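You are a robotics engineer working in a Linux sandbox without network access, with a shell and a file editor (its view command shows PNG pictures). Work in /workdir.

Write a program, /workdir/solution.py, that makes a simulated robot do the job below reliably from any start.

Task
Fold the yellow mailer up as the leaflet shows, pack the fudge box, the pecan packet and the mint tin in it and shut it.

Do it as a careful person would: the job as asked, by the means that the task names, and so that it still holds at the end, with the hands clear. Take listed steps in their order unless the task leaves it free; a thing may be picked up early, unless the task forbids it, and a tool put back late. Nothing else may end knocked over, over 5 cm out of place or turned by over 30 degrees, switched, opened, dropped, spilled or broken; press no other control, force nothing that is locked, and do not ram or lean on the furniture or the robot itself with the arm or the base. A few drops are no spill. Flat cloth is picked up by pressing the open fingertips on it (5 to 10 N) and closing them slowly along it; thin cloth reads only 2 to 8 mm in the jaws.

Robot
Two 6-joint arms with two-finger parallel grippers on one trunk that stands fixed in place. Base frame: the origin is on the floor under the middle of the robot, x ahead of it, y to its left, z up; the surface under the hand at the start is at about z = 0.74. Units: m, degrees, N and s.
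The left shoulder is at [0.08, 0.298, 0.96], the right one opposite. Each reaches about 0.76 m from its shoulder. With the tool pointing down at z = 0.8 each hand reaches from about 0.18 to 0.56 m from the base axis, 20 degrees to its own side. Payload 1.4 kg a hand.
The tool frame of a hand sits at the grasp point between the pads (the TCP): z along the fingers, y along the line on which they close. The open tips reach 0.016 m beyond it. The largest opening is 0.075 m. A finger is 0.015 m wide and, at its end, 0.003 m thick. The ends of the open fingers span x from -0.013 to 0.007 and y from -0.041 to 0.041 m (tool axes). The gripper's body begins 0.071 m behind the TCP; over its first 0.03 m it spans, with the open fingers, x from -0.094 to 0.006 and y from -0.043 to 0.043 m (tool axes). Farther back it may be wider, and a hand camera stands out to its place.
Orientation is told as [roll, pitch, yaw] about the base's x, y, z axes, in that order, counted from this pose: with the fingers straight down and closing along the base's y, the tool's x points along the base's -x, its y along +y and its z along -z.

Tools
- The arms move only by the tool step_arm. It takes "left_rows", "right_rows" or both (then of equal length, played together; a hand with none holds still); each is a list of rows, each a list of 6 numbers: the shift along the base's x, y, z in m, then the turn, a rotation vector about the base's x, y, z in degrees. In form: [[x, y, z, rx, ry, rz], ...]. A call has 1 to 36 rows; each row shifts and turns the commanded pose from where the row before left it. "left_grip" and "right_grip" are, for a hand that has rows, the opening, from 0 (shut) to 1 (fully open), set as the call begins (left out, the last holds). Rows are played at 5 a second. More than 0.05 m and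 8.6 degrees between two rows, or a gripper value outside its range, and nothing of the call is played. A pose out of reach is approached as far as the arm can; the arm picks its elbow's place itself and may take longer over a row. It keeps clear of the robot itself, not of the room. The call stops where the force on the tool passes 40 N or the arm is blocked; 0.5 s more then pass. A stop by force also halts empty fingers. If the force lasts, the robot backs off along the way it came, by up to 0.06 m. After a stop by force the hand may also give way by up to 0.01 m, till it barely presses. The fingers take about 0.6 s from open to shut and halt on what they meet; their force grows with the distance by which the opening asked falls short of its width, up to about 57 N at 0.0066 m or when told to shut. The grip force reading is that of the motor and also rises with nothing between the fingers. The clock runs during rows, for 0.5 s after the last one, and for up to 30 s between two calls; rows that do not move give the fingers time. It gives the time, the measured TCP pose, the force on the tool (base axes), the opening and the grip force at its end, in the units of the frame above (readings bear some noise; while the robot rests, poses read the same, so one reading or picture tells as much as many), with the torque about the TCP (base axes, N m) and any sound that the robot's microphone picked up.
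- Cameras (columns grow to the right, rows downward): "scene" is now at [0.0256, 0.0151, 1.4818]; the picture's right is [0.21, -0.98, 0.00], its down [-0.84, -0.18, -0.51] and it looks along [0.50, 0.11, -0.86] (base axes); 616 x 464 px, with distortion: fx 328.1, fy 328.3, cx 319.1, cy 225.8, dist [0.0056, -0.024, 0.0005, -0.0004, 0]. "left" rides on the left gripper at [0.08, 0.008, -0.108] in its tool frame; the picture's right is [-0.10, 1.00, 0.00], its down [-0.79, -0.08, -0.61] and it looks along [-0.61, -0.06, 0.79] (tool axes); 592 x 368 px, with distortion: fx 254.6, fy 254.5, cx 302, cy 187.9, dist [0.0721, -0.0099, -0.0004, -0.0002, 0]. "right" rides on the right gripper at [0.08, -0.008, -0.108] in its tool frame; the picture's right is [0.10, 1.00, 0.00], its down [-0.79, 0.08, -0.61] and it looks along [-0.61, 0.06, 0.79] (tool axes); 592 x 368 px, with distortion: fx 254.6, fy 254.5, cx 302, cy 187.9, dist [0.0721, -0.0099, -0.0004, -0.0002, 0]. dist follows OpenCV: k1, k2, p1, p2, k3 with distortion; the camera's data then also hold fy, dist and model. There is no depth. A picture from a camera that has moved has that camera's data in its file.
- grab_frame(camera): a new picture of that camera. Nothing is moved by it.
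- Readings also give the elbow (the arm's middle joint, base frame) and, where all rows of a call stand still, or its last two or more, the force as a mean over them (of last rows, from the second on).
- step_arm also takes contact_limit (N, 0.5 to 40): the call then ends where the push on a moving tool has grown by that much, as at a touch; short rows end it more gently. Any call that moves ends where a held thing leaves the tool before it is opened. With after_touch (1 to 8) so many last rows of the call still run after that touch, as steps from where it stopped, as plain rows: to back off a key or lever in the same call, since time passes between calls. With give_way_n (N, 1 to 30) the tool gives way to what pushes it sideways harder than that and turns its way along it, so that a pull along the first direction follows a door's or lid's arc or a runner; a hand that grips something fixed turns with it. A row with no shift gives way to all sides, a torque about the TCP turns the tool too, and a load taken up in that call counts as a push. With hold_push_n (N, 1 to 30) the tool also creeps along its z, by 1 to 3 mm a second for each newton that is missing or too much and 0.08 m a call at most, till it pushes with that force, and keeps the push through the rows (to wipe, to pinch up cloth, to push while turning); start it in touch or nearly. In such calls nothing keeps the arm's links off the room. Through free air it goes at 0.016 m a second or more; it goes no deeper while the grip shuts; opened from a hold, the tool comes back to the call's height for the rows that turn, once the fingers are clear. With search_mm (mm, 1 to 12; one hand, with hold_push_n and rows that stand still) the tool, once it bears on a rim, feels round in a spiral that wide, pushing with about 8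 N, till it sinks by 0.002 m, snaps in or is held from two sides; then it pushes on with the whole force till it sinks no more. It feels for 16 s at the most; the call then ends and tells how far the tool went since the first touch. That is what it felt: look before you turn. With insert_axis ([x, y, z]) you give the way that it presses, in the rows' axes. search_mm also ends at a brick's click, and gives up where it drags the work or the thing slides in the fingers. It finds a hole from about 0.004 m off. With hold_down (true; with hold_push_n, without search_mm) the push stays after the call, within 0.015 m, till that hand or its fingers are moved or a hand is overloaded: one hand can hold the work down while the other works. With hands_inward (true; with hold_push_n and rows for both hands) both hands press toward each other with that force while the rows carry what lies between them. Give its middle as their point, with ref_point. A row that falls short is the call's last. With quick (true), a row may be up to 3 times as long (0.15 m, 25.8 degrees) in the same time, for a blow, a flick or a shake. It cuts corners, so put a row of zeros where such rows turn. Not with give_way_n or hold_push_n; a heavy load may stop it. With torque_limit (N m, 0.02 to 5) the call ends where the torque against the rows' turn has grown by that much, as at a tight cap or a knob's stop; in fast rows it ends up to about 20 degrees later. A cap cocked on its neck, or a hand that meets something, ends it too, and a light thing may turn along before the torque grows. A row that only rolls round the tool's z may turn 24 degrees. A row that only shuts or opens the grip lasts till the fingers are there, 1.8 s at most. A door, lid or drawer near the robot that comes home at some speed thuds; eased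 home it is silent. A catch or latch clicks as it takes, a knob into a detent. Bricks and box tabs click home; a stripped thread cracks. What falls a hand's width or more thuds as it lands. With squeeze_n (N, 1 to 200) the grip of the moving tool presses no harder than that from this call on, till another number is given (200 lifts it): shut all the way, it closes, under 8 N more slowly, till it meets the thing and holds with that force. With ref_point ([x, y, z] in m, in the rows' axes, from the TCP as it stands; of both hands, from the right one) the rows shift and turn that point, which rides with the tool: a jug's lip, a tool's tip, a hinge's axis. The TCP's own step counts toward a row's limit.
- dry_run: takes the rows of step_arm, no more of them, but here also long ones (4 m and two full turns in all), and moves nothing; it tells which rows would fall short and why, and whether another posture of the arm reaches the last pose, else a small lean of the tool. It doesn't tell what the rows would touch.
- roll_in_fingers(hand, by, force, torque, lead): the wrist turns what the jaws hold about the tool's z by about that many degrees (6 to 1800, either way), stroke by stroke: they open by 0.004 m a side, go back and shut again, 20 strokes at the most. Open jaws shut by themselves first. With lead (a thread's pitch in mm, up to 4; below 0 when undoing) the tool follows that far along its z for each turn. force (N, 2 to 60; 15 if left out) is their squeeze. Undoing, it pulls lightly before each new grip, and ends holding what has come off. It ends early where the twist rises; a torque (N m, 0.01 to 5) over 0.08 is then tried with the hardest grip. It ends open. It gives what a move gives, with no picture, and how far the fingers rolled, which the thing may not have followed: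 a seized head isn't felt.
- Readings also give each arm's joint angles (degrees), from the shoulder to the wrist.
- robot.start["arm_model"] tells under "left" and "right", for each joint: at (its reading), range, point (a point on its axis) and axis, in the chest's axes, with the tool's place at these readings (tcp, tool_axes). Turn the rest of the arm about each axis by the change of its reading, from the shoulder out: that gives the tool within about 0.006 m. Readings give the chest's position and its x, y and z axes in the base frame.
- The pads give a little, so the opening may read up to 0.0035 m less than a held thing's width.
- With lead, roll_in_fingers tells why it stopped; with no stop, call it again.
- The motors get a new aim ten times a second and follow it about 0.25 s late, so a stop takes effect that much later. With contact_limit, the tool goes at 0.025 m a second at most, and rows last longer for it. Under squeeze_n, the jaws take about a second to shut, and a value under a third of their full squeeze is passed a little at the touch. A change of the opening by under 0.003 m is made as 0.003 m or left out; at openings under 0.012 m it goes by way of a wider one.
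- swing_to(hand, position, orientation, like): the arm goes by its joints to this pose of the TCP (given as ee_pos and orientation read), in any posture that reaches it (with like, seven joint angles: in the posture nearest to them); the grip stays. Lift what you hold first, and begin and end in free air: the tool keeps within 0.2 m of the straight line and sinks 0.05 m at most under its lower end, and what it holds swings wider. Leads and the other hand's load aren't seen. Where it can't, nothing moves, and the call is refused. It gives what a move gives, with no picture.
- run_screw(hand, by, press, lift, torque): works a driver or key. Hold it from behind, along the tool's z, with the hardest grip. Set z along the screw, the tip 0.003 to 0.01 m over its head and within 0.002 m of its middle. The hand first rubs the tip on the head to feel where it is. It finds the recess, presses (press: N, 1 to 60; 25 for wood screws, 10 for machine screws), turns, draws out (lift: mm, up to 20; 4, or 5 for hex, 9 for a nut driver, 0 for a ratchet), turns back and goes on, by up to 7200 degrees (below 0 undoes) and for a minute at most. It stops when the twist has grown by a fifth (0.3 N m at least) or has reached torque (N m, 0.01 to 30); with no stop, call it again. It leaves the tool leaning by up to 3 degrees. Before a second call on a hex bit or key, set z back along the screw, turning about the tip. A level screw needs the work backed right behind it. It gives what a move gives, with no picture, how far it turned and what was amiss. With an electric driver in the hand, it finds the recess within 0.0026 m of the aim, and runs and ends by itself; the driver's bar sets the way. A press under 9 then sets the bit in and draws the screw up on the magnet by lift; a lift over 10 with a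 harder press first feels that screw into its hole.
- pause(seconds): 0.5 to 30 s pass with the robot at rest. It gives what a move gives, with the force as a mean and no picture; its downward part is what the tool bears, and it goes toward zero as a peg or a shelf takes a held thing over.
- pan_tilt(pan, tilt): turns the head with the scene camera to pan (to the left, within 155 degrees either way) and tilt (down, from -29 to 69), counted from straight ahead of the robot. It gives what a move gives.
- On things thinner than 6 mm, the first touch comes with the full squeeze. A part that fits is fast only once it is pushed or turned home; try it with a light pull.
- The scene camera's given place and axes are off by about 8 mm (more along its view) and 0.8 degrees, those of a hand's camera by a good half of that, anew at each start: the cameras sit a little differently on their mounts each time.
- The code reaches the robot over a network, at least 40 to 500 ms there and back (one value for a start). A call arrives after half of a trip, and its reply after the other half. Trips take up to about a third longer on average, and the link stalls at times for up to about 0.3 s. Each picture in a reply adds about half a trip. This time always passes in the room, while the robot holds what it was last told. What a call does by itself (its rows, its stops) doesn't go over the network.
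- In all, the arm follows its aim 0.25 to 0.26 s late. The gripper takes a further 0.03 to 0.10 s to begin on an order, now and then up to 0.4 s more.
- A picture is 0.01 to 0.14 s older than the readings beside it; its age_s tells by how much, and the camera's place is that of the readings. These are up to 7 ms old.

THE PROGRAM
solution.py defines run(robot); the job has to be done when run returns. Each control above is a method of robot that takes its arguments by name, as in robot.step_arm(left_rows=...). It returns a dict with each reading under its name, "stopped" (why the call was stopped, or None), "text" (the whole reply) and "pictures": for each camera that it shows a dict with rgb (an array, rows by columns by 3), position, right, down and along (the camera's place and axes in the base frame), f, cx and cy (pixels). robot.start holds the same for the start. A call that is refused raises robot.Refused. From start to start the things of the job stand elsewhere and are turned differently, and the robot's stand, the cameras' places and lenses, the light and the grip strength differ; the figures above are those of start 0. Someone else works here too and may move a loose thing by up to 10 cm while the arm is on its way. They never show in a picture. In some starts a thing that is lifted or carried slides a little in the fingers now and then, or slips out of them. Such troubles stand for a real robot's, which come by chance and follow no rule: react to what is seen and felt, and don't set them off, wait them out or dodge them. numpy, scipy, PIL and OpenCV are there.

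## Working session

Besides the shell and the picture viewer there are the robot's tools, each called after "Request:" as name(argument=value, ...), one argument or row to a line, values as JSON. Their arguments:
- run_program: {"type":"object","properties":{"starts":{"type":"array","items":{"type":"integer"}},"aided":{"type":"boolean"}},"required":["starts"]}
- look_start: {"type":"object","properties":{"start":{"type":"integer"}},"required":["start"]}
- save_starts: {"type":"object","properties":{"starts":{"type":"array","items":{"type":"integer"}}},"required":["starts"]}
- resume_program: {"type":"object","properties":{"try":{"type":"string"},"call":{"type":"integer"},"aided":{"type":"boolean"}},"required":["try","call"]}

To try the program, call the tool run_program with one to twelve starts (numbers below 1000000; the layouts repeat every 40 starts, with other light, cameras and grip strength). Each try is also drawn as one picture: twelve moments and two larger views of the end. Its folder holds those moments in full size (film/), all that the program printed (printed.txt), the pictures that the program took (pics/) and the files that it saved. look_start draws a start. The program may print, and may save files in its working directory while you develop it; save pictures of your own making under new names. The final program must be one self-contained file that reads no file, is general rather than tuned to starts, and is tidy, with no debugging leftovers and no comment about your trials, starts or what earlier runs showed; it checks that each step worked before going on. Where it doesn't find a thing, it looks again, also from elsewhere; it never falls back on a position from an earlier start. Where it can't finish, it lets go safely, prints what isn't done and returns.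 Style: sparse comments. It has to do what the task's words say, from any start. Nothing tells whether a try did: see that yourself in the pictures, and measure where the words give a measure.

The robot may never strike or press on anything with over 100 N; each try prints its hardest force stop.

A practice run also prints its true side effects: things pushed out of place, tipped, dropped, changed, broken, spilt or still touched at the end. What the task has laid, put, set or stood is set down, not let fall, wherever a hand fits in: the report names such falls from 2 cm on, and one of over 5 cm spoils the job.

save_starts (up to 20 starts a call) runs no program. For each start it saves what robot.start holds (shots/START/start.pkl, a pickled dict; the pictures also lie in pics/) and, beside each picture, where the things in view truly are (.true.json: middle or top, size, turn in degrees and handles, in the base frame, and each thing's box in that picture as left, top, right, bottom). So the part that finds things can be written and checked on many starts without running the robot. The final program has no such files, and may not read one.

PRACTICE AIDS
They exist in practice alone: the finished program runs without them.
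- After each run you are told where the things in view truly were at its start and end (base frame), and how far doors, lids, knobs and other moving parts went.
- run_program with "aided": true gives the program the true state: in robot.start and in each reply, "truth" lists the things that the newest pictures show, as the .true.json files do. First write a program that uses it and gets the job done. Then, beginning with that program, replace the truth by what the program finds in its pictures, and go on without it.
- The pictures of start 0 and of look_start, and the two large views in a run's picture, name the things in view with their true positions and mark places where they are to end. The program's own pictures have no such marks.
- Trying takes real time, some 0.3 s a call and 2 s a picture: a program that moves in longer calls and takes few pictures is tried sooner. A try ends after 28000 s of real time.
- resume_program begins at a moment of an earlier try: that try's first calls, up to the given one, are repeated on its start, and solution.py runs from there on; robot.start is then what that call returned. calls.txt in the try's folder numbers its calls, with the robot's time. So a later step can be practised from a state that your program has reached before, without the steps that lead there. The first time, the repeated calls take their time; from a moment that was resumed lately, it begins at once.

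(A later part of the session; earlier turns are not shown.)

```bash
cd /workdir && cat see.py
```

```text
from core import *
from scipy.ndimage import map_coordinates

TABLE = .74
MM = .001
HALF = 1.35
ITEMS = {'fudge box': (85, 48, 18), 'pecan packet': (75, 50, 17), 'mint tin': (70, 44, 17)}
REDNESS = {'fudge box': (-.04, .39), 'pecan packet': (.39, 2), 'mint tin': (-2, -.12)}
FINGER = (0, .01, .002), (.05, .052, .02), (.075, .105, .035), (.095, .105, .04)


def mirrored(half):
    return half + [(-x, y) for x, y in half[::-1]]


def make_panels():
    """Each panel's parent, a point and the direction of its crease, and its outline, in mm on the flat blank."""
    panels = {
        'base': (None, (0, 0), X, mirrored([(93.4, -54), (93.4, 54)])),
        'front': ('base', (0, -54), -X, mirrored([(4, -108.6), (9, -112.5), (11, -119), (90, -119), (90, -54)])),
        'back': ('base', (0, 54), X, mirrored([(90, 54), (90, 119)])),
        'lid': ('back', (0, 119), X, mirrored([(82, 119), (82, 223.7)])),
        'flap': ('lid', (0, 223.7), X, mirrored([(77, 223.7), (77, 264), (74.6, 273), (68, 279.4), (59, 281.8)]))}
    ear = [(90, 57), (136, 57), (138.3, 60), (138.3, 104), (116, 117), (90, 117.5)]
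    wing = [(82, 121), (95, 124), (110, 134), (125, 150), (137.7, 168), (137.7, 199), (82, 216.5)]
    for side, s in SIGN.items():
        for name, parent, outline in (
                ('front ear', 'front', [(x, -y) for x, y in ear]), ('back ear', 'back', ear), ('wing', 'lid', wing),
                ('wall', 'base', [(93.4, -55.4), (158.3, -55.4), (158.3, 55.4), (93.4, 55.4)]),
                ('rim', side + ' wall', [(158.3, -50.8), (165.1, -50.8), (165.1, 50.8), (158.3, 50.8)]),
                ('liner', side + ' rim', [(165.1, -50.8), (228, -49.5), (228, 49.5), (165.1, 50.8)])):
            panels[f'{side} {name}'] = parent, (s * outline[0][0], 0), -s * Y, [(s * x, y) for x, y in outline]
    for name, (parent, point, axis, outline) in panels.items():
        order = 1 if cv2.contourArea(np.float32(outline), True) > 0 else -1
        panels[name] = parent, np.r_[point, 0.], axis, np.c_[outline[::order], np.zeros(len(outline))]
    return panels


PANELS = make_panels()


def fold(angles):
    """Each panel's axes and origin in the mailer's frame."""
    frames = {'base': (np.eye(3), HALF * Z)}
    for name, (parent, point, axis, _) in PANELS.items():
        if parent:
            (R, t), bend = frames[parent], turn(axis, angles.get(name, 0))
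            frames[name] = R @ bend, t + R @ (point - bend @ point)
    return frames


def border(outline, step=4):
    """Points along an outline, with its directions and the outward ones."""
    marks = []
    for a, b in zip(outline, np.roll(outline, -1, 0)):
        n = max(1, int(np.linalg.norm(b - a) / step))
        marks += [(a + (b - a) * (k + .5) / n, unit(b - a), np.cross(unit(b - a), Z)) for k in range(n)]
    return np.swapaxes(marks, 0, 1)


BORDERS = {name: border(panel[3]) for name, panel in PANELS.items()}


def least_squares(residuals, x, rounds=3):
    for _ in range(rounds):
        r = residuals(x)
        J = np.array([residuals(x + 1e-5 * e) - r for e in np.eye(len(x))]).T / 1e-5
        w = (1 + r ** 2 / 4) ** -.5
        x = x - np.linalg.lstsq(J * w[:, None], r * w, rcond=None)[0]
    return x


class View:
    """A picture with its camera."""

    def __init__(self, picture):
        self.rgb = picture['rgb']
        self.p = np.array(picture['position'], float)
        self.R = Rotation.from_matrix(np.array([picture[k] for k in ('right', 'down', 'along')]).T).as_matrix()
        self.told = self.p, self.R
        self.K = np.array([[picture['f'], 0, picture['cx']], [0, picture.get('fy', picture['f']), picture['cy']], [0, 0, 1.]])
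        self.dist = np.array(picture.get('dist', [0] * 5), float)
        r, g, b = np.moveaxis(self.rgb.astype(np.float32), 2, 0)
        self.yellow = np.minimum(r, 1.4 * g) - b
        self.share = self.yellow / (np.maximum(r, g) + 12)
        self.hidden = np.zeros(r.shape, np.uint8)

    def project(self, points):
        c = (points - self.p) @ self.R
        x, y = np.moveaxis(c[..., :2] / np.maximum(c[..., 2:], .001), -1, 0)
        k1, k2, p1, p2, k3 = self.dist
        r = np.minimum(x * x + y * y, 3)
        gain = 1 + r * (k1 + r * (k2 + r * k3))
        bent = np.stack([x * gain + 2 * p1 * x * y + p2 * (r + 2 * x * x), y * gain + 2 * p2 * x * y + p1 * (r + 2 * y * y)], -1)
        return np.clip(bent * np.diag(self.K)[:2] + self.K[:2, 2], -3000, 3000)

    def on_plane(self, pixels, z):
        flat = cv2.undistortPoints(np.array(pixels, float).reshape(-1, 1, 2), self.K, self.dist).reshape(-1, 2)
        rays = np.c_[flat, np.ones(len(flat))] @ self.R.T
        return self.p + rays * (z - self.p[2]) / rays[:, 2:]

    def sample(self, image, pixels, outside=0):
        return map_coordinates(image, [pixels[..., 1], pixels[..., 0]], order=1, cval=outside, output=np.float32)

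    def evidence(self):
        return np.float32(np.where(self.share > .42, 1, np.where(self.rgb.max(2) > 30, -1, 0)) * (self.hidden == 0))

    def clear(self, pixels):
        return self.sample(self.hidden, pixels, 1) == 0

    def grid(self, middle, reach, cell, z):
        """The points of a level grid about the middle, and their pixels; reach and cell are in mm."""
        x, y = np.meshgrid(*[m + MM * cell * np.arange(-(r // cell), r // cell + 1) for m, r in zip(middle, reach * np.ones(2))])
        points = np.stack([x, y, np.full(x.shape, z)], -1)
        return points, self.project(points)

    def hide_limb(self, a, b, radius):
        for point in np.linspace(a, b, 12):
            cv2.circle(self.hidden, np.int32(self.project(point)), int(radius * self.K[0, 0] / max((point - self.p) @ self.R[:, 2], .1)), 1, -1)

    def hide_hand(self, tip, R, width, margin=8):
        mask = np.zeros_like(self.hidden)
        parts = [[(x, y, -up) for up in (.078, .11) for x in (-.105, .006) for y in (-.055, .055)]]
        for s in (-1, 1):
            parts.append([point for up, back, thick in FINGER for point in ((.005, s * width / 2, -up), (.005, s * (width / 2 + thick), -up), (-back, s * width / 2, -up))])
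        for part in parts:
            cv2.fillConvexPoly(mask, cv2.convexHull(np.int32(self.project(tip + np.array(part) @ R.T))), 1)
        self.hidden |= cv2.dilate(mask, np.ones((2 * margin + 1,) * 2))

    def apex(self, near):
        """Where a fingertip ends in front of the card, close to that pixel."""
        u, v = np.meshgrid(near[0] + np.arange(-30, 30, .25), near[1] + np.arange(-26, 26, .25))
        yellow = self.sample(self.yellow, np.stack([u, v], -1))
        card = self.sample(self.share, np.stack([u, v], -1)) > .45
        if card.mean() < .5:
            return None
        level = cv2.blur(yellow * card, (41, 41)) / (cv2.blur(np.float32(card), (41, 41)) + 1e-6)
        labels = cv2.connectedComponents(np.uint8(yellow <= np.maximum(.55 * level, 15)))[1]
        finger = labels == np.bincount(labels[-1][labels[-1] > 0], minlength=2)[1:].argmax() + 1
        if not finger.any():
            return None
        top = v[finger].min()
        end, stem = finger & (v < top + 1.5), finger & (abs(v - top - 6) < .5)
        if top < v.min() + 2 or not stem.any() or np.ptp(u[stem]) > 14 or abs(u[stem].mean() - u[end].mean()) > 4:
            return None
        return np.array([u[end].mean(), top])


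def flat_shape(yaw, cell=4, size=300):
    image = np.zeros((2 * size // cell + 1,) * 2, np.float32)
    for panel in PANELS.values():
        cv2.fillPoly(image, [np.int32((panel[3] @ turn(Z, yaw).T + size)[:, :2] / cell * 16)], 1, shift=4)
    return image


def find_blank(view, middle, reach, yaws, cell=4):
    """The place and turn at which the flat blank covers the yellow best, and the share of it that is seen yellow."""
    points, pixels = view.grid(middle, reach + 300, cell, TABLE + .0027)
    evidence = np.float32(np.where(view.sample(view.share, pixels) > .42, 1, -.4) * view.clear(pixels))
    best = -np.inf,
    for yaw in yaws:
        shape = flat_shape(yaw, cell)
        _, score, _, (i, j) = cv2.minMaxLoc(cv2.matchTemplate(evidence, shape, cv2.TM_CCORR))
        best = max(best, (score / shape.sum(), *points[j + 300 // cell, i + 300 // cell, :2], yaw))
    return np.array([best[1], best[2], TABLE]), best[3], best[0]


def flat_outline():
    shape, marks = flat_shape(0, 1), np.concatenate(list(BORDERS.values()), 1)
    outside = [shape[tuple(np.int32(np.round(marks[0] + d * marks[2] + 300))[:, 1::-1].T)] == 0 for d in (2, 4, 6)]
    return marks[:, np.all(outside, 0)]


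OUTLINE = flat_outline()


def outward(view, points, along, out):
    """The pixels of points on an edge, the outward directions there, and the pixels per mm."""
    pixels = view.project(points)
    step = view.project(points + MM * along) - pixels
    scale = np.linalg.norm(step, axis=1, keepdims=True) + 1e-9
    across = step[:, ::-1] * [1, -1] / scale
    return pixels, across * np.sign(((view.project(points + MM * out) - pixels) * across).sum(1, keepdims=True)), scale


def match_edge(view, pixels, across, reach):
    """For pixels of the card's outline: the nearby edge of the yellow, and which were found."""
    steps = np.arange(-reach - 3, reach + 3.1, .5)
    line = pixels[:, None] + across[:, None] * steps[:, None]
    yellow, share = view.sample(view.yellow, line), view.sample(view.share, line)
    rows = np.arange(len(pixels))[:, None]
    window = (yellow[:, 4:-8] - yellow[:, 8:-4]).argmax(1)[:, None] + np.arange(1, 12)
    slope = yellow[rows, window]
    offset = steps[window[:, 0]] + .5 * np.clip((slope - slope[:, -1:]) / (slope[:, :1] - slope[:, -1:] + .001), 0, 1).sum(1) - .25
    found = (share[rows, window][:, 0] > .45) & (share[rows, window][:, -1] < .3) & view.clear(line[rows, window]).all(1) & view.clear(pixels)
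    return pixels + across * offset[:, None], found


def place_camera(view, t, R, spread=(.02, .05)):
    """Moves the camera to where it sees the flat blank as pictured; tells how much of the outline fits."""
    points, along, out = OUTLINE @ R.T
    points = t + MM * (points + 2 * HALF * Z)
    p, axes, x = view.p, view.R, np.zeros(6)

    def residuals(x):
        view.p, view.R = p + spread[0] * x[:3], rotation(spread[1] * x[3:]) @ axes
        return np.r_[((view.project(points) - edge) * across * np.sqrt(np.minimum(scale, 1))).sum(1)[found] / max(.5, reach / 4), x]
    for reach in (20, 20, 12, 8, 4, 3):
        pixels, across, scale = outward(view, points, along, out)
        edge, found = match_edge(view, pixels, across, reach)
        x = least_squares(residuals, x)
        misfit = residuals(x)[:-6]
    return int((abs(misfit) < 2.5).sum())


class Shape:
    """The partly folded mailer as a camera sees it."""

    def __init__(self, view, t, yaw, angles):
        self.view, self.t, self.yaw, self.angles = view, t, yaw, angles
        self.faces, R = {}, turn(Z, yaw)
        for name, (axes, origin) in fold(angles).items():
            axes, origin = R @ axes, t + MM * R @ origin
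            self.faces[name] = axes, origin + MM * HALF * axes[:, 2] * np.sign((view.p - origin) @ axes[:, 2])

    def changed(self, shift=0, yaw=0, angles={}):
        return Shape(self.view, self.t + shift, self.yaw + yaw, {**self.angles, **angles})

    def mask(self):
        mask = np.zeros_like(self.view.hidden)
        for name, (axes, origin) in self.faces.items():
            cv2.fillPoly(mask, [np.int32(16 * self.view.project(origin + MM * PANELS[name][3] @ axes.T))], 1, shift=4)
        return mask

    def marks(self):
        return np.concatenate([BORDERS[name] @ axes.T * [[[MM]], [[1]], [[1]]] + np.outer(X, origin)[:, None] for name, (axes, origin) in self.faces.items()], 1)

    def score(self, evidence):
        return float(evidence[self.mask() > 0].sum())

    def slid(self, evidence, reach):
        """The best score within so many pixels, and the shape that is moved there."""
        mask = self.mask()
        left, top, width, height = cv2.boundingRect(mask)
        area = np.pad(evidence, reach)[top:top + height + 2 * reach, left:left + width + 2 * reach]
        _, score, _, place = cv2.minMaxLoc(cv2.matchTemplate(area, np.float32(mask[top:top + height, left:left + width]), cv2.TM_CCORR))
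        middle = self.view.project(self.t + .02 * Z)
        return score, self.changed(np.diff(self.view.on_plane([middle, middle + place - reach], TABLE + .02), axis=0)[0])

    def fitted(self, expected, doubts):
        """The shape whose outline lies on the edges of the yellow, with its angles near those expected."""
        names, shape = list(doubts), self
        spread = np.array([doubts[name] for name in names], float)
        x = np.r_[0, 0, 0, [(self.angles[name] - expected[name]) / doubts[name] for name in names]]

        def build(x):
            return self.changed(np.r_[.02 * x[:2], 0], 5 * x[2], dict(zip(names, [expected[name] for name in names] + spread * x[3:])))

        def residuals(x):
            return np.r_[((self.view.project(build(x).marks()[0][used]) - edge[used]) * across[used]).sum(1) / max(.7, reach / 3), x]
        for reach in (5, 3, 2):
            mask, (pixels, across, _) = shape.mask(), outward(self.view, *shape.marks())
            edge, used = match_edge(self.view, pixels, across, reach)
            for step in (-2.5, 2, 4):
                used &= (self.view.sample(mask, pixels + step * across) > .5) == (step < 0)
            x = least_squares(residuals, x, 2)
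            shape = build(x)
        return shape


def find_mailer(view, t, yaw, expected, doubts):
    """The shape near the expected one that explains the yellow best, and the share of the yellow that it explains."""
    evidence, start = view.evidence(), Shape(view, t, yaw, expected)
    near = cv2.dilate(start.mask(), np.ones((101, 101)))
    total, best = (evidence[near > 0] > 0).sum() + 1, (-np.inf, start)
    loose = [name for name in doubts if doubts[name] > 5]

    def bend(shape):
        for name in loose:
            tries = [shape.changed(angles={name: a}) for a in np.arange(-2.5, 2.6, .25) * doubts[name] + expected[name] if -6 < a < 115]
            shape = max(tries, key=lambda s: s.score(evidence) - 12 * ((s.angles[name] - expected[name]) / doubts[name]) ** 2)
        return shape
    for yaws, reach in (([0], 4), (range(-12, 13, 4), 25), (range(-60, 61, 6), 60)):
        backs = expected['back'] + doubts['back'] * np.arange(-1.5, 1.6, .75) if 'back' in loose else [expected['back']]
        shape = max((start.changed(0, a, {'back': back}).slid(evidence, reach) for a in yaws for back in backs), key=lambda found: found[0])[1]
        shape = bend(bend(shape).slid(evidence, 5)[1]).fitted(expected, doubts)
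        best = max(best, (shape.score(evidence) / total, shape), key=lambda found: found[0])
        if best[0] > .9:
            break
    return best[1], best[0]


def find_leaflet(view):
    """The two ends of the foot of the white board that stands behind the work, or None."""
    points, pixels = view.grid((.72, 0), (260, 620), 4, TABLE)
    white = np.log(view.sample(view.rgb.min(2), pixels) + 12)
    u, v = np.meshgrid(*[np.arange(-240, 241, 4)] * 2)
    best = 0, None
    for yaw in range(-24, 25, 2):
        depth, along = u * cos(yaw) + v * sin(yaw), v * cos(yaw) - u * sin(yaw)
        steps = [(abs(along - middle) < 45) * np.sign(depth) * (abs(depth) < 18) for middle in (-135, -45, 45, 135)]
        steps += [(abs(depth - 30) < 20) * np.sign(190 - end * along) * (abs(end * along - 190) < 30) * 1 for end in (-1, 1)]
        steps = np.array([cv2.filter2D(white, -1, np.float32(step / (step > 0).sum())) for step in steps])
        score = (steps[:4].min(0) + steps.mean(0)) * (abs(points[..., 1]) < .42)
        if score.max() > best[0]:
            best = score.max(), points[np.unravel_index(score.argmax(), score.shape)] + np.outer([-.19, .19], turn(Z, yaw)[:, 1])
    return best


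def find_item(view, name, middle, reach, yaws, cell, floor=TABLE):
    """The score, place and turn of the best white label in a rim of that item's colour."""
    length, width, height = ITEMS[name]
    points, pixels = view.grid(middle, np.add(reach, 48), cell, floor + MM * height)
    image = np.stack([view.sample(view.rgb[..., k], pixels) for k in (0, 1)], -1) + 5
    pale = np.log(image.min(2) + 7)
    u, v = np.meshgrid(*[cell * np.arange(-(48 // cell), 48 // cell + 1)] * 2)
    best, inner = (-np.inf,), (slice(48 // cell, -(48 // cell)),) * 2
    for yaw in yaws:
        a, b = u * cos(yaw) + v * sin(yaw), v * cos(yaw) - u * sin(yaw)
        sides = []
        for out, along in ((a - .435 * length, b / width), (-a - .435 * length, b / width), (b - .39 * width, a / length), (-b - .39 * width, a / length)):
            kernel = -out * np.exp(-out ** 2 / 14) * (abs(along) < .36)
            sides.append(cv2.filter2D(pale, -1, kernel / np.where(kernel > 0, kernel[kernel > 0].sum(), -kernel[kernel < 0].sum()))[inner])
        rim = cv2.filter2D(image, -1, np.float32(abs(np.maximum(abs(a) - .435 * length, abs(b) - .39 * width) - 4) < 4))[inner]
        redness = np.log(rim[..., 0] / rim[..., 1])
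        score = (np.mean(sides, 0) + np.min(sides, 0)) * (redness > REDNESS[name][0]) * (redness < REDNESS[name][1])
        k = np.unravel_index(score.argmax(), score.shape)
        best = max(best, (score[k], points[inner][k] - MM * height * Z, yaw), key=lambda found: found[0])
    return best
```

```bash
cd /workdir && cat last.sh tmp/tr.py tmp/shut_wrap.py; ls runs | tail -15; grep -n "STEP fold_wings" runs/105_*/dbg.txt
```

```text
#!/bin/bash
d=/workdir/runs/$1; [ -d $d ] || d=$(ls -d /workdir/runs/${1}* | tail -1)
sed -e 's/M\[[^]]*\] //' $d/dbg.txt | grep -v '^  File\|^    \|^Trace' | cut -c1-${W:-230}
import sys; sys.path.insert(0,'/workdir')
from dbg import *
run,n0,n1=sys.argv[1],int(sys.argv[2]),int(sys.argv[3]); drop=sys.argv[4] if len(sys.argv)>4 else 'F|B|lfe|rfe|lbe|rbe|lo|ro|lt|rt|li|ri'
for e in readlog(run):
    if e['name'] in('step_arm','swing_to') and n0<=e['n']<=n1:
        d=e['d']; r=d['reply']; o=f"{e['n']} "
        for h in HANDS:
            if e['name']=='swing_to' or h+'_rows' not in e['args']: continue
            a=d['arm'][h]; t=a.place(a.joints(r))[0]; f=lambda v:' '.join(str(int(round(x))) for x in v)
            o+=f"{h[0]}{len(e['args'][h+'_rows'])}[{f(d['R'].T@(t-d['t'])*1e3)}] e[{f(d['R'].T@(a.place()[0]-t)*1e3)}] F[{f(d['R'].T@np.array(r[h+'_force']))}] w{r[h+'_grip_width']*1e3:.1f}/{r[h+'_gripper_force']:.0f} "
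        print(o,re.sub(f' ({drop})=[-0-9.]+','',tsum(r)))
import sys; sys.path.insert(0,'/workdir')
from dbg import *
from job import *
class B(Dbg,Job):
    def go(self):
        self.shut()
def run(robot):
    b=B(robot); b.dinit([('093_start0',421),('093_start3',494),('093_start7',423)]); b.guarded(b.go)
104_start11
104_start17
104_start22
104_start25
104_start5
105_start1
105_start10
105_start11
105_start17
105_start2
105_start22
105_start25
105_start5
105_start6
105_start8
runs/105_start10/dbg.txt:264:[522] 948s STEP fold_wings
runs/105_start11/dbg.txt:246:[476] 864s STEP fold_wings
runs/105_start5/dbg.txt:219:[442] 799s STEP fold_wings
```

View /workdir/start0/pics/000_scene.png

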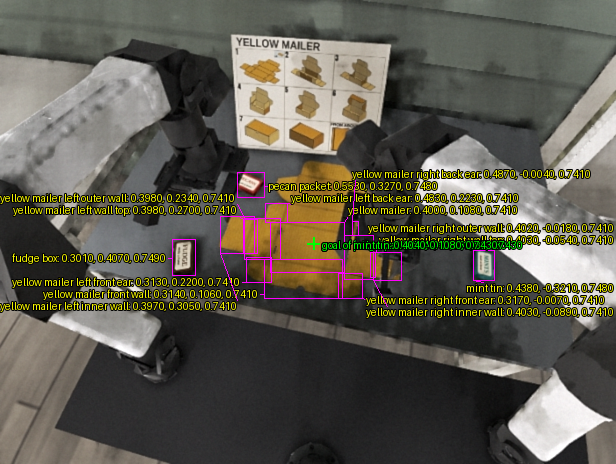

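```bash
cd /workdir && python3 tmp/tr.py 105_start5 442 480; echo; python3 tmp/tr.py 105_start11 476 505; echo; python3 tmp/tr.py 105_start10 522 550
```

```text
443 l14[-152 55 182] e[-3 2 0] F[1 -2 0] w37.4/0 r14[152 48 181] e[3 10 1] F[1 -3 0] w37.8/0  M[0.439, 0.0, 0.741] y-91 t0 lw=-9 
445  M[0.439, 0.0, 0.741] y-91 t0 lw=-9 
446  M[0.439, 0.0, 0.741] y-91 t0 lw=-9 
447 l6[-118 55 134] e[-2 1 -1] F[1 0 0] w37.4/0 r6[122 54 133] e[-2 3 0] F[0 1 1] w37.8/0  M[0.439, 0.0, 0.741] y-91 t0 lw=-9 
448 l5[-118 54 134] e[-2 2 -1] F[-1 -1 3] w2.1/57 r5[122 54 133] e[-2 2 0] F[1 0 4] w2.1/56  M[0.44, 0.001, 0.742] y-91 t0 
449 l12[-104 24 134] e[0 1 0] F[-1 1 1] w2.1/57 r12[105 22 133] e[0 3 1] F[1 2 3] w2.1/57  M[0.44, 0.001, 0.742] y-91 t0 L=-2 lw=54 rw=54 
450 l11[-71 12 131] e[1 6 7] F[-1 2 0] w20.2/0 r11[78 16 133] e[2 2 1] F[2 -2 2] w2.1/57  M[0.44, 0.002, 0.742] y-90 t0 L=-1 lw=96 rw=94 
451 l16[-69 -32 78] e[-1 12 16] F[-1 1 1] w20.2/0 r16[76 -19 90] e[4 2 2] F[2 1 3] w2.1/57  M[0.437, 0.002, 0.742] y-89 t0 L=39 lw=97 rw=95 
452 r2[81 -20 89] e[-1 2 3] F[0 1 3] w2.1/57  M[0.438, -0.001, 0.742] y-90 t0 L=40 lw=94 rw=93 
453 l5[-73 -27 85] e[3 6 9] F[0 0 0] w30.2/0  M[0.438, -0.001, 0.741] y-91 t0 L=40 lw=88 rw=92 
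454 l15[-201 -42 153] e[1 -8 -3] F[1 -2 0] w30.2/0  M[0.438, -0.001, 0.741] y-91 t0 L=40 lw=88 rw=92 
455 l23[-20 27 145] e[0 3 -3] F[0 -3 0] w0.0/42  M[0.438, -0.001, 0.742] y-91 t0 L=40 lw=88 rw=92 
456 l6[-21 10 124] e[1 -3 0] F[0 4 1] w0.0/42  M[0.438, -0.001, 0.741] y-91 t0 L=40 lw=88 rw=92 
457 r4[82 -21 88] e[-2 3 4] F[-1 1 1] w18.1/0  M[0.438, -0.001, 0.741] y-91 t0 L=40 lw=88 rw=88 
458 r16[203 -45 149] e[-3 -5 1] F[-1 -1 -1] w18.1/0  M[0.438, -0.001, 0.741] y-91 t0 L=39 lw=88 rw=88 
459 l12[-30 -20 59] e[10 0 14] F[0 1 2] w0.0/42  M[0.376, -0.009, 0.741] y-71 t0 L=21 lw=83 rw=80 
460 l14[-150 46 186] e[0 -6 -6] F[-1 -3 0] w0.0/42  M[0.375, -0.009, 0.741] y-71 t0 L=21 lw=83 rw=80 
461 l14[-445 -208 263] e[-1 1 -3] F[-1 1 1] w0.0/42 r14[455 -192 259] e[-1 2 1] F[0 0 -2] w18.1/0  M[0.375, -0.009, 0.741] y-71 t0 lw=83 rw=80 
463 l17[34 104 100] e[2 3 3] F[-2 -2 0] w0.0/42  M[0.375, -0.009, 0.741] y-71 t0 L=21 lw=83 rw=80 
464  M[0.375, -0.009, 0.741] y-71 t0 L=21 lw=83 rw=80 
465 l8[30 84 20] e[6 -2 3] F[1 2 0] w0.0/41  M[0.371, -0.011, 0.741] y-70 t0 L=21 lw=82 rw=80 
466 l15[28 86 5] e[2 1 -2] F[-3 -1 18] w0.0/41  M[0.37, -0.012, 0.741] y-70 t0 L=20 lw=82 rw=79 
467 l3[29 84 5] e[1 3 -2] F[-3 1 18] w0.0/42  M[0.37, -0.012, 0.741] y-70 t0 L=20 lw=82 rw=79 
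468 r16[136 -129 165] e[-1 -1 5] F[1 -1 0] w18.1/0  M[0.37, -0.012, 0.741] y-70 t0 L=20 lw=82 rw=79 
469 r5[151 -17 154] e[1 -3 0] F[-1 -3 -1] w75.0/0  M[0.37, -0.012, 0.741] y-70 t0 L=20 lw=82 rw=79 
470  M[0.37, -0.012, 0.741] y-70 t0 L=20 lw=82 rw=79 
472 r4[133 -130 170] e[2 0 0] F[0 0 1] w75.0/0  M[0.37, -0.012, 0.741] y-70 t0 L=20 lw=82 rw=79 
473 r22[-12 17 234] e[0 3 4] F[0 -2 0] w0.0/44  M[0.371, -0.011, 0.741] y-70 t0 L=17 lw=54 rw=53 
474  M[0.371, -0.011, 0.741] y-70 t0 L=17 lw=54 rw=53 
475 r31[-19 14 158] e[7 -93 -111] F[5 -10 21] w0.0/43  M[0.372, -0.009, 0.742] y-68 t0 L=19 lw=42 rw=44 T=69 
476 r6[-23 -86 164] e[11 -49 -64] F[3 -2 10] w0.0/44  M[0.365, -0.011, 0.767] y-68 t28 L=27 lw=38 rw=40 T=52 
477 r23[134 -130 167] e[1 0 3] F[1 -1 -1] w0.0/44  M[0.363, -0.016, 0.795] y-53 t90 L=22 rw=42 T=33 
478 r5[152 -21 150] e[0 1 3] F[1 -2 0] w75.0/0  M[0.363, -0.016, 0.795] y-53 t90 L=22 rw=42 
479  M[0.363, -0.016, 0.795] y-53 t90 L=22 rw=42 

477 l14[-157 48 179] e[1 9 3] F[0 -3 -1] w37.8/0 r14[152 47 179] e[3 10 3] F[-1 -3 -1] w37.8/0  M[0.435, -0.004, 0.741] y-91 t0 
479  M[0.435, -0.004, 0.741] y-91 t0 
480  M[0.435, -0.004, 0.741] y-91 t0 
481 l6[-119 55 133] e[-1 1 0] F[0 1 1] w37.8/0 r6[120 55 133] e[0 1 1] F[0 1 0] w37.8/0  M[0.435, -0.004, 0.741] y-91 t0 
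482 l5[-119 53 133] e[-1 3 0] F[-2 -1 5] w2.2/51 r5[120 56 133] e[0 1 1] F[2 -1 4] w1.9/51  M[0.436, -0.004, 0.742] y-91 t1 
483 l12[-105 23 133] e[1 3 1] F[-1 2 3] w2.2/50 r12[103 24 134] e[1 2 0] F[1 2 2] w1.9/51  M[0.436, -0.004, 0.741] y-91 t0 L=-2 lw=54 rw=54 
484 l11[-70 12 131] e[0 5 7] F[-1 1 0] w20.3/1 r11[76 18 133] e[4 0 1] F[4 -1 0] w1.9/51  M[0.438, -0.004, 0.741] y-89 t0 lw=100 rw=95 
485 l16[-69 -32 76] e[0 11 18] F[-2 1 0] w20.3/1 r16[76 -18 92] e[4 1 0] F[2 0 2] w2.2/52  M[0.438, -0.002, 0.742] y-89 t0 L=40 lw=100 rw=95 
486 r2[79 -18 92] e[1 1 0] F[0 0 4] w1.9/51  M[0.439, -0.003, 0.741] y-90 t0 L=41 lw=99 rw=93 
487 l5[-75 -26 82] e[6 6 12] F[0 0 0] w30.2/0  M[0.439, -0.003, 0.741] y-91 t0 L=41 lw=89 rw=93 
488 l15[-202 -42 153] e[2 -8 -3] F[0 -2 0] w30.0/0  M[0.439, -0.003, 0.741] y-91 t0 L=41 lw=88 rw=92 
489 l23[-19 28 143] e[-1 1 -1] F[0 -3 0] w0.0/38  M[0.439, -0.003, 0.741] y-91 t0 L=41 lw=88 rw=92 
490 l6[-22 11 122] e[2 -4 1] F[1 3 1] w0.0/38  M[0.439, -0.003, 0.741] y-91 t0 L=41 lw=88 rw=92 
491 r4[83 -21 87] e[-3 4 5] F[0 1 1] w18.1/0  M[0.439, -0.003, 0.741] y-91 t0 L=41 lw=88 rw=88 
492 r16[205 -42 150] e[-5 -8 0] F[0 -1 0] w18.1/0  M[0.439, -0.003, 0.741] y-91 t0 L=40 lw=88 rw=88 
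493 l12[-30 -18 58] e[10 -1 15] F[0 1 2] w0.0/38  M[0.372, -0.011, 0.741] y-75 t0 L=21 lw=80 rw=80 
494 l14[-152 45 178] e[2 -5 2] F[-1 -2 0] w0.0/38  M[0.37, -0.011, 0.741] y-75 t0 L=21 lw=80 rw=80 
495 l14[-450 -201 261] e[-3 1 -1] F[0 1 0] w0.0/38 r14[447 -196 264] e[0 0 -4] F[1 0 -1] w18.1/0  M[0.37, -0.011, 0.741] y-75 t0 lw=80 rw=80 
497 l20[38 102 103] e[-2 5 0] F[-1 -3 0] w0.0/38  M[0.37, -0.011, 0.741] y-75 t0 L=21 lw=80 rw=80 
498  M[0.37, -0.011, 0.741] y-75 t0 L=21 lw=80 rw=80 
499 l8[31 76 13] e[5 6 10] F[1 3 -1] w0.0/38  M[0.37, -0.011, 0.741] y-75 t0 L=21 lw=80 rw=80 
500 l15[28 83 3] e[2 4 0] F[-2 -2 15] w0.0/38  M[0.37, -0.011, 0.741] y-75 t0 L=21 lw=80 rw=80 
501 l3[29 81 3] e[1 6 0] F[-1 1 16] w0.0/38  M[0.37, -0.011, 0.741] y-75 t0 L=21 lw=80 rw=80 
502 r14[135 -134 167] e[0 4 3] F[-1 -1 -1] w18.1/0  M[0.37, -0.011, 0.741] y-75 t0 L=21 lw=80 rw=80 
503 r5[154 -19 152] e[-1 -1 2] F[0 -2 0] w75.1/0  M[0.37, -0.011, 0.741] y-75 t0 L=21 rw=80 
504  M[0.37, -0.011, 0.741] y-75 t0 L=21 rw=80 

523 l14[-152 55 179] e[-3 2 3] F[0 -2 -2] w37.5/0 r14[154 55 183] e[2 2 -1] F[-1 -4 -2] w37.5/0  M[0.45, 0.004, 0.741] y-89 t0 
525  M[0.45, 0.004, 0.741] y-89 t0 
526  M[0.45, 0.004, 0.741] y-89 t0 
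527 l6[-118 54 134] e[-2 2 0] F[1 -1 1] w37.5/0 r6[120 55 134] e[0 1 -1] F[-1 0 2] w37.5/0  M[0.45, 0.004, 0.741] y-89 t0 
528 l5[-118 55 133] e[-2 2 1] F[0 1 4] w2.2/58 r5[120 54 134] e[0 2 -1] F[2 -1 4] w2.0/58  M[0.45, 0.004, 0.742] y-89 t0 
529 l12[-104 24 133] e[0 2 1] F[-1 2 3] w2.2/59 r12[103 24 134] e[1 1 -1] F[-1 0 2] w2.0/58  M[0.452, 0.004, 0.741] y-88 t0 L=-2 lw=52 rw=55 
530 l11[-70 13 130] e[1 4 7] F[0 2 0] w20.2/1 r11[78 17 135] e[2 1 -1] F[4 -2 1] w2.0/58  M[0.451, 0.003, 0.742] y-87 t0 L=-2 lw=95 rw=95 
531 l16[-68 -31 77] e[-1 11 17] F[-1 1 2] w20.2/1 r16[75 -17 93] e[5 0 -1] F[2 0 2] w2.0/58  M[0.453, 0.009, 0.742] y-86 t0 L=39 lw=100 rw=96 
532 r2[77 -17 93] e[3 0 -1] F[0 0 4] w2.0/58  M[0.453, 0.009, 0.741] y-87 t0 L=40 lw=100 rw=96 
533 l5[-74 -25 84] e[4 5 9] F[-2 0 2] w30.2/1  M[0.455, 0.008, 0.741] y-88 t0 L=39 lw=90 rw=94 
534 l15[-202 -43 152] e[2 -7 -2] F[0 -1 0] w30.2/0  M[0.455, 0.008, 0.741] y-88 t0 L=40 lw=88 rw=94 
535 l23[-19 27 142] e[-1 2 0] F[0 -2 0] w0.0/43  M[0.455, 0.008, 0.741] y-88 t0 L=40 lw=88 rw=94 
536 l6[-22 15 126] e[2 -9 -2] F[0 4 2] w0.0/43  M[0.455, 0.008, 0.741] y-88 t0 L=40 lw=88 rw=94 
537 r4[81 -19 88] e[-1 2 4] F[0 2 1] w17.9/0  M[0.454, 0.008, 0.741] y-88 t0 L=39 lw=88 rw=88 
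538 r16[204 -44 150] e[-4 -6 0] F[0 -2 0] w17.9/0  M[0.453, 0.008, 0.741] y-88 t0 L=39 lw=88 rw=88 
539 l12[-21 -11 76] e[1 -9 -3] F[-2 1 12] w0.0/43  M[0.452, 0.008, 0.741] y-87 t0 L=88 lw=89 rw=89 
540 l14[-154 40 176] e[4 0 4] F[0 -2 -1] w0.0/42  M[0.451, 0.008, 0.741] y-87 t0 L=61 lw=88 rw=88 
541 l14[-447 -204 260] e[-1 0 0] F[-2 0 1] w0.0/43 r14[452 -198 261] e[-1 0 -1] F[0 0 -1] w17.9/0  M[0.451, 0.008, 0.741] y-87 t0 
543 l22[37 103 103] e[-1 4 0] F[-1 -3 0] w0.0/43  M[0.451, 0.008, 0.741] y-87 t0 L=61 lw=88 rw=88 
544  M[0.451, 0.008, 0.741] y-87 t0 L=61 lw=88 rw=88 
545 l8[33 82 19] e[3 0 4] F[0 2 0] w0.0/43  M[0.448, 0.008, 0.741] y-87 t0 L=61 lw=88 rw=88 
546 l15[29 90 7] e[1 -3 -4] F[0 -1 13] w0.0/42  M[0.448, 0.008, 0.741] y-87 t0 L=61 lw=88 rw=88 
547 l3[30 87 6] e[0 0 -3] F[0 0 15] w0.0/43  M[0.448, 0.008, 0.741] y-87 t0 L=61 lw=88 rw=88 
548 r14[136 -130 168] e[-1 0 2] F[1 -1 0] w17.9/0  M[0.448, 0.008, 0.741] y-87 t0 L=61 lw=88 rw=88 
549 r5[154 -20 151] e[-2 0 2] F[1 -3 0] w75.0/0  M[0.448, 0.008, 0.741] y-87 t0 L=61 lw=88 rw=88 
550  M[0.448, 0.008, 0.741] y-87 t0 L=61 lw=88 rw=88 
```

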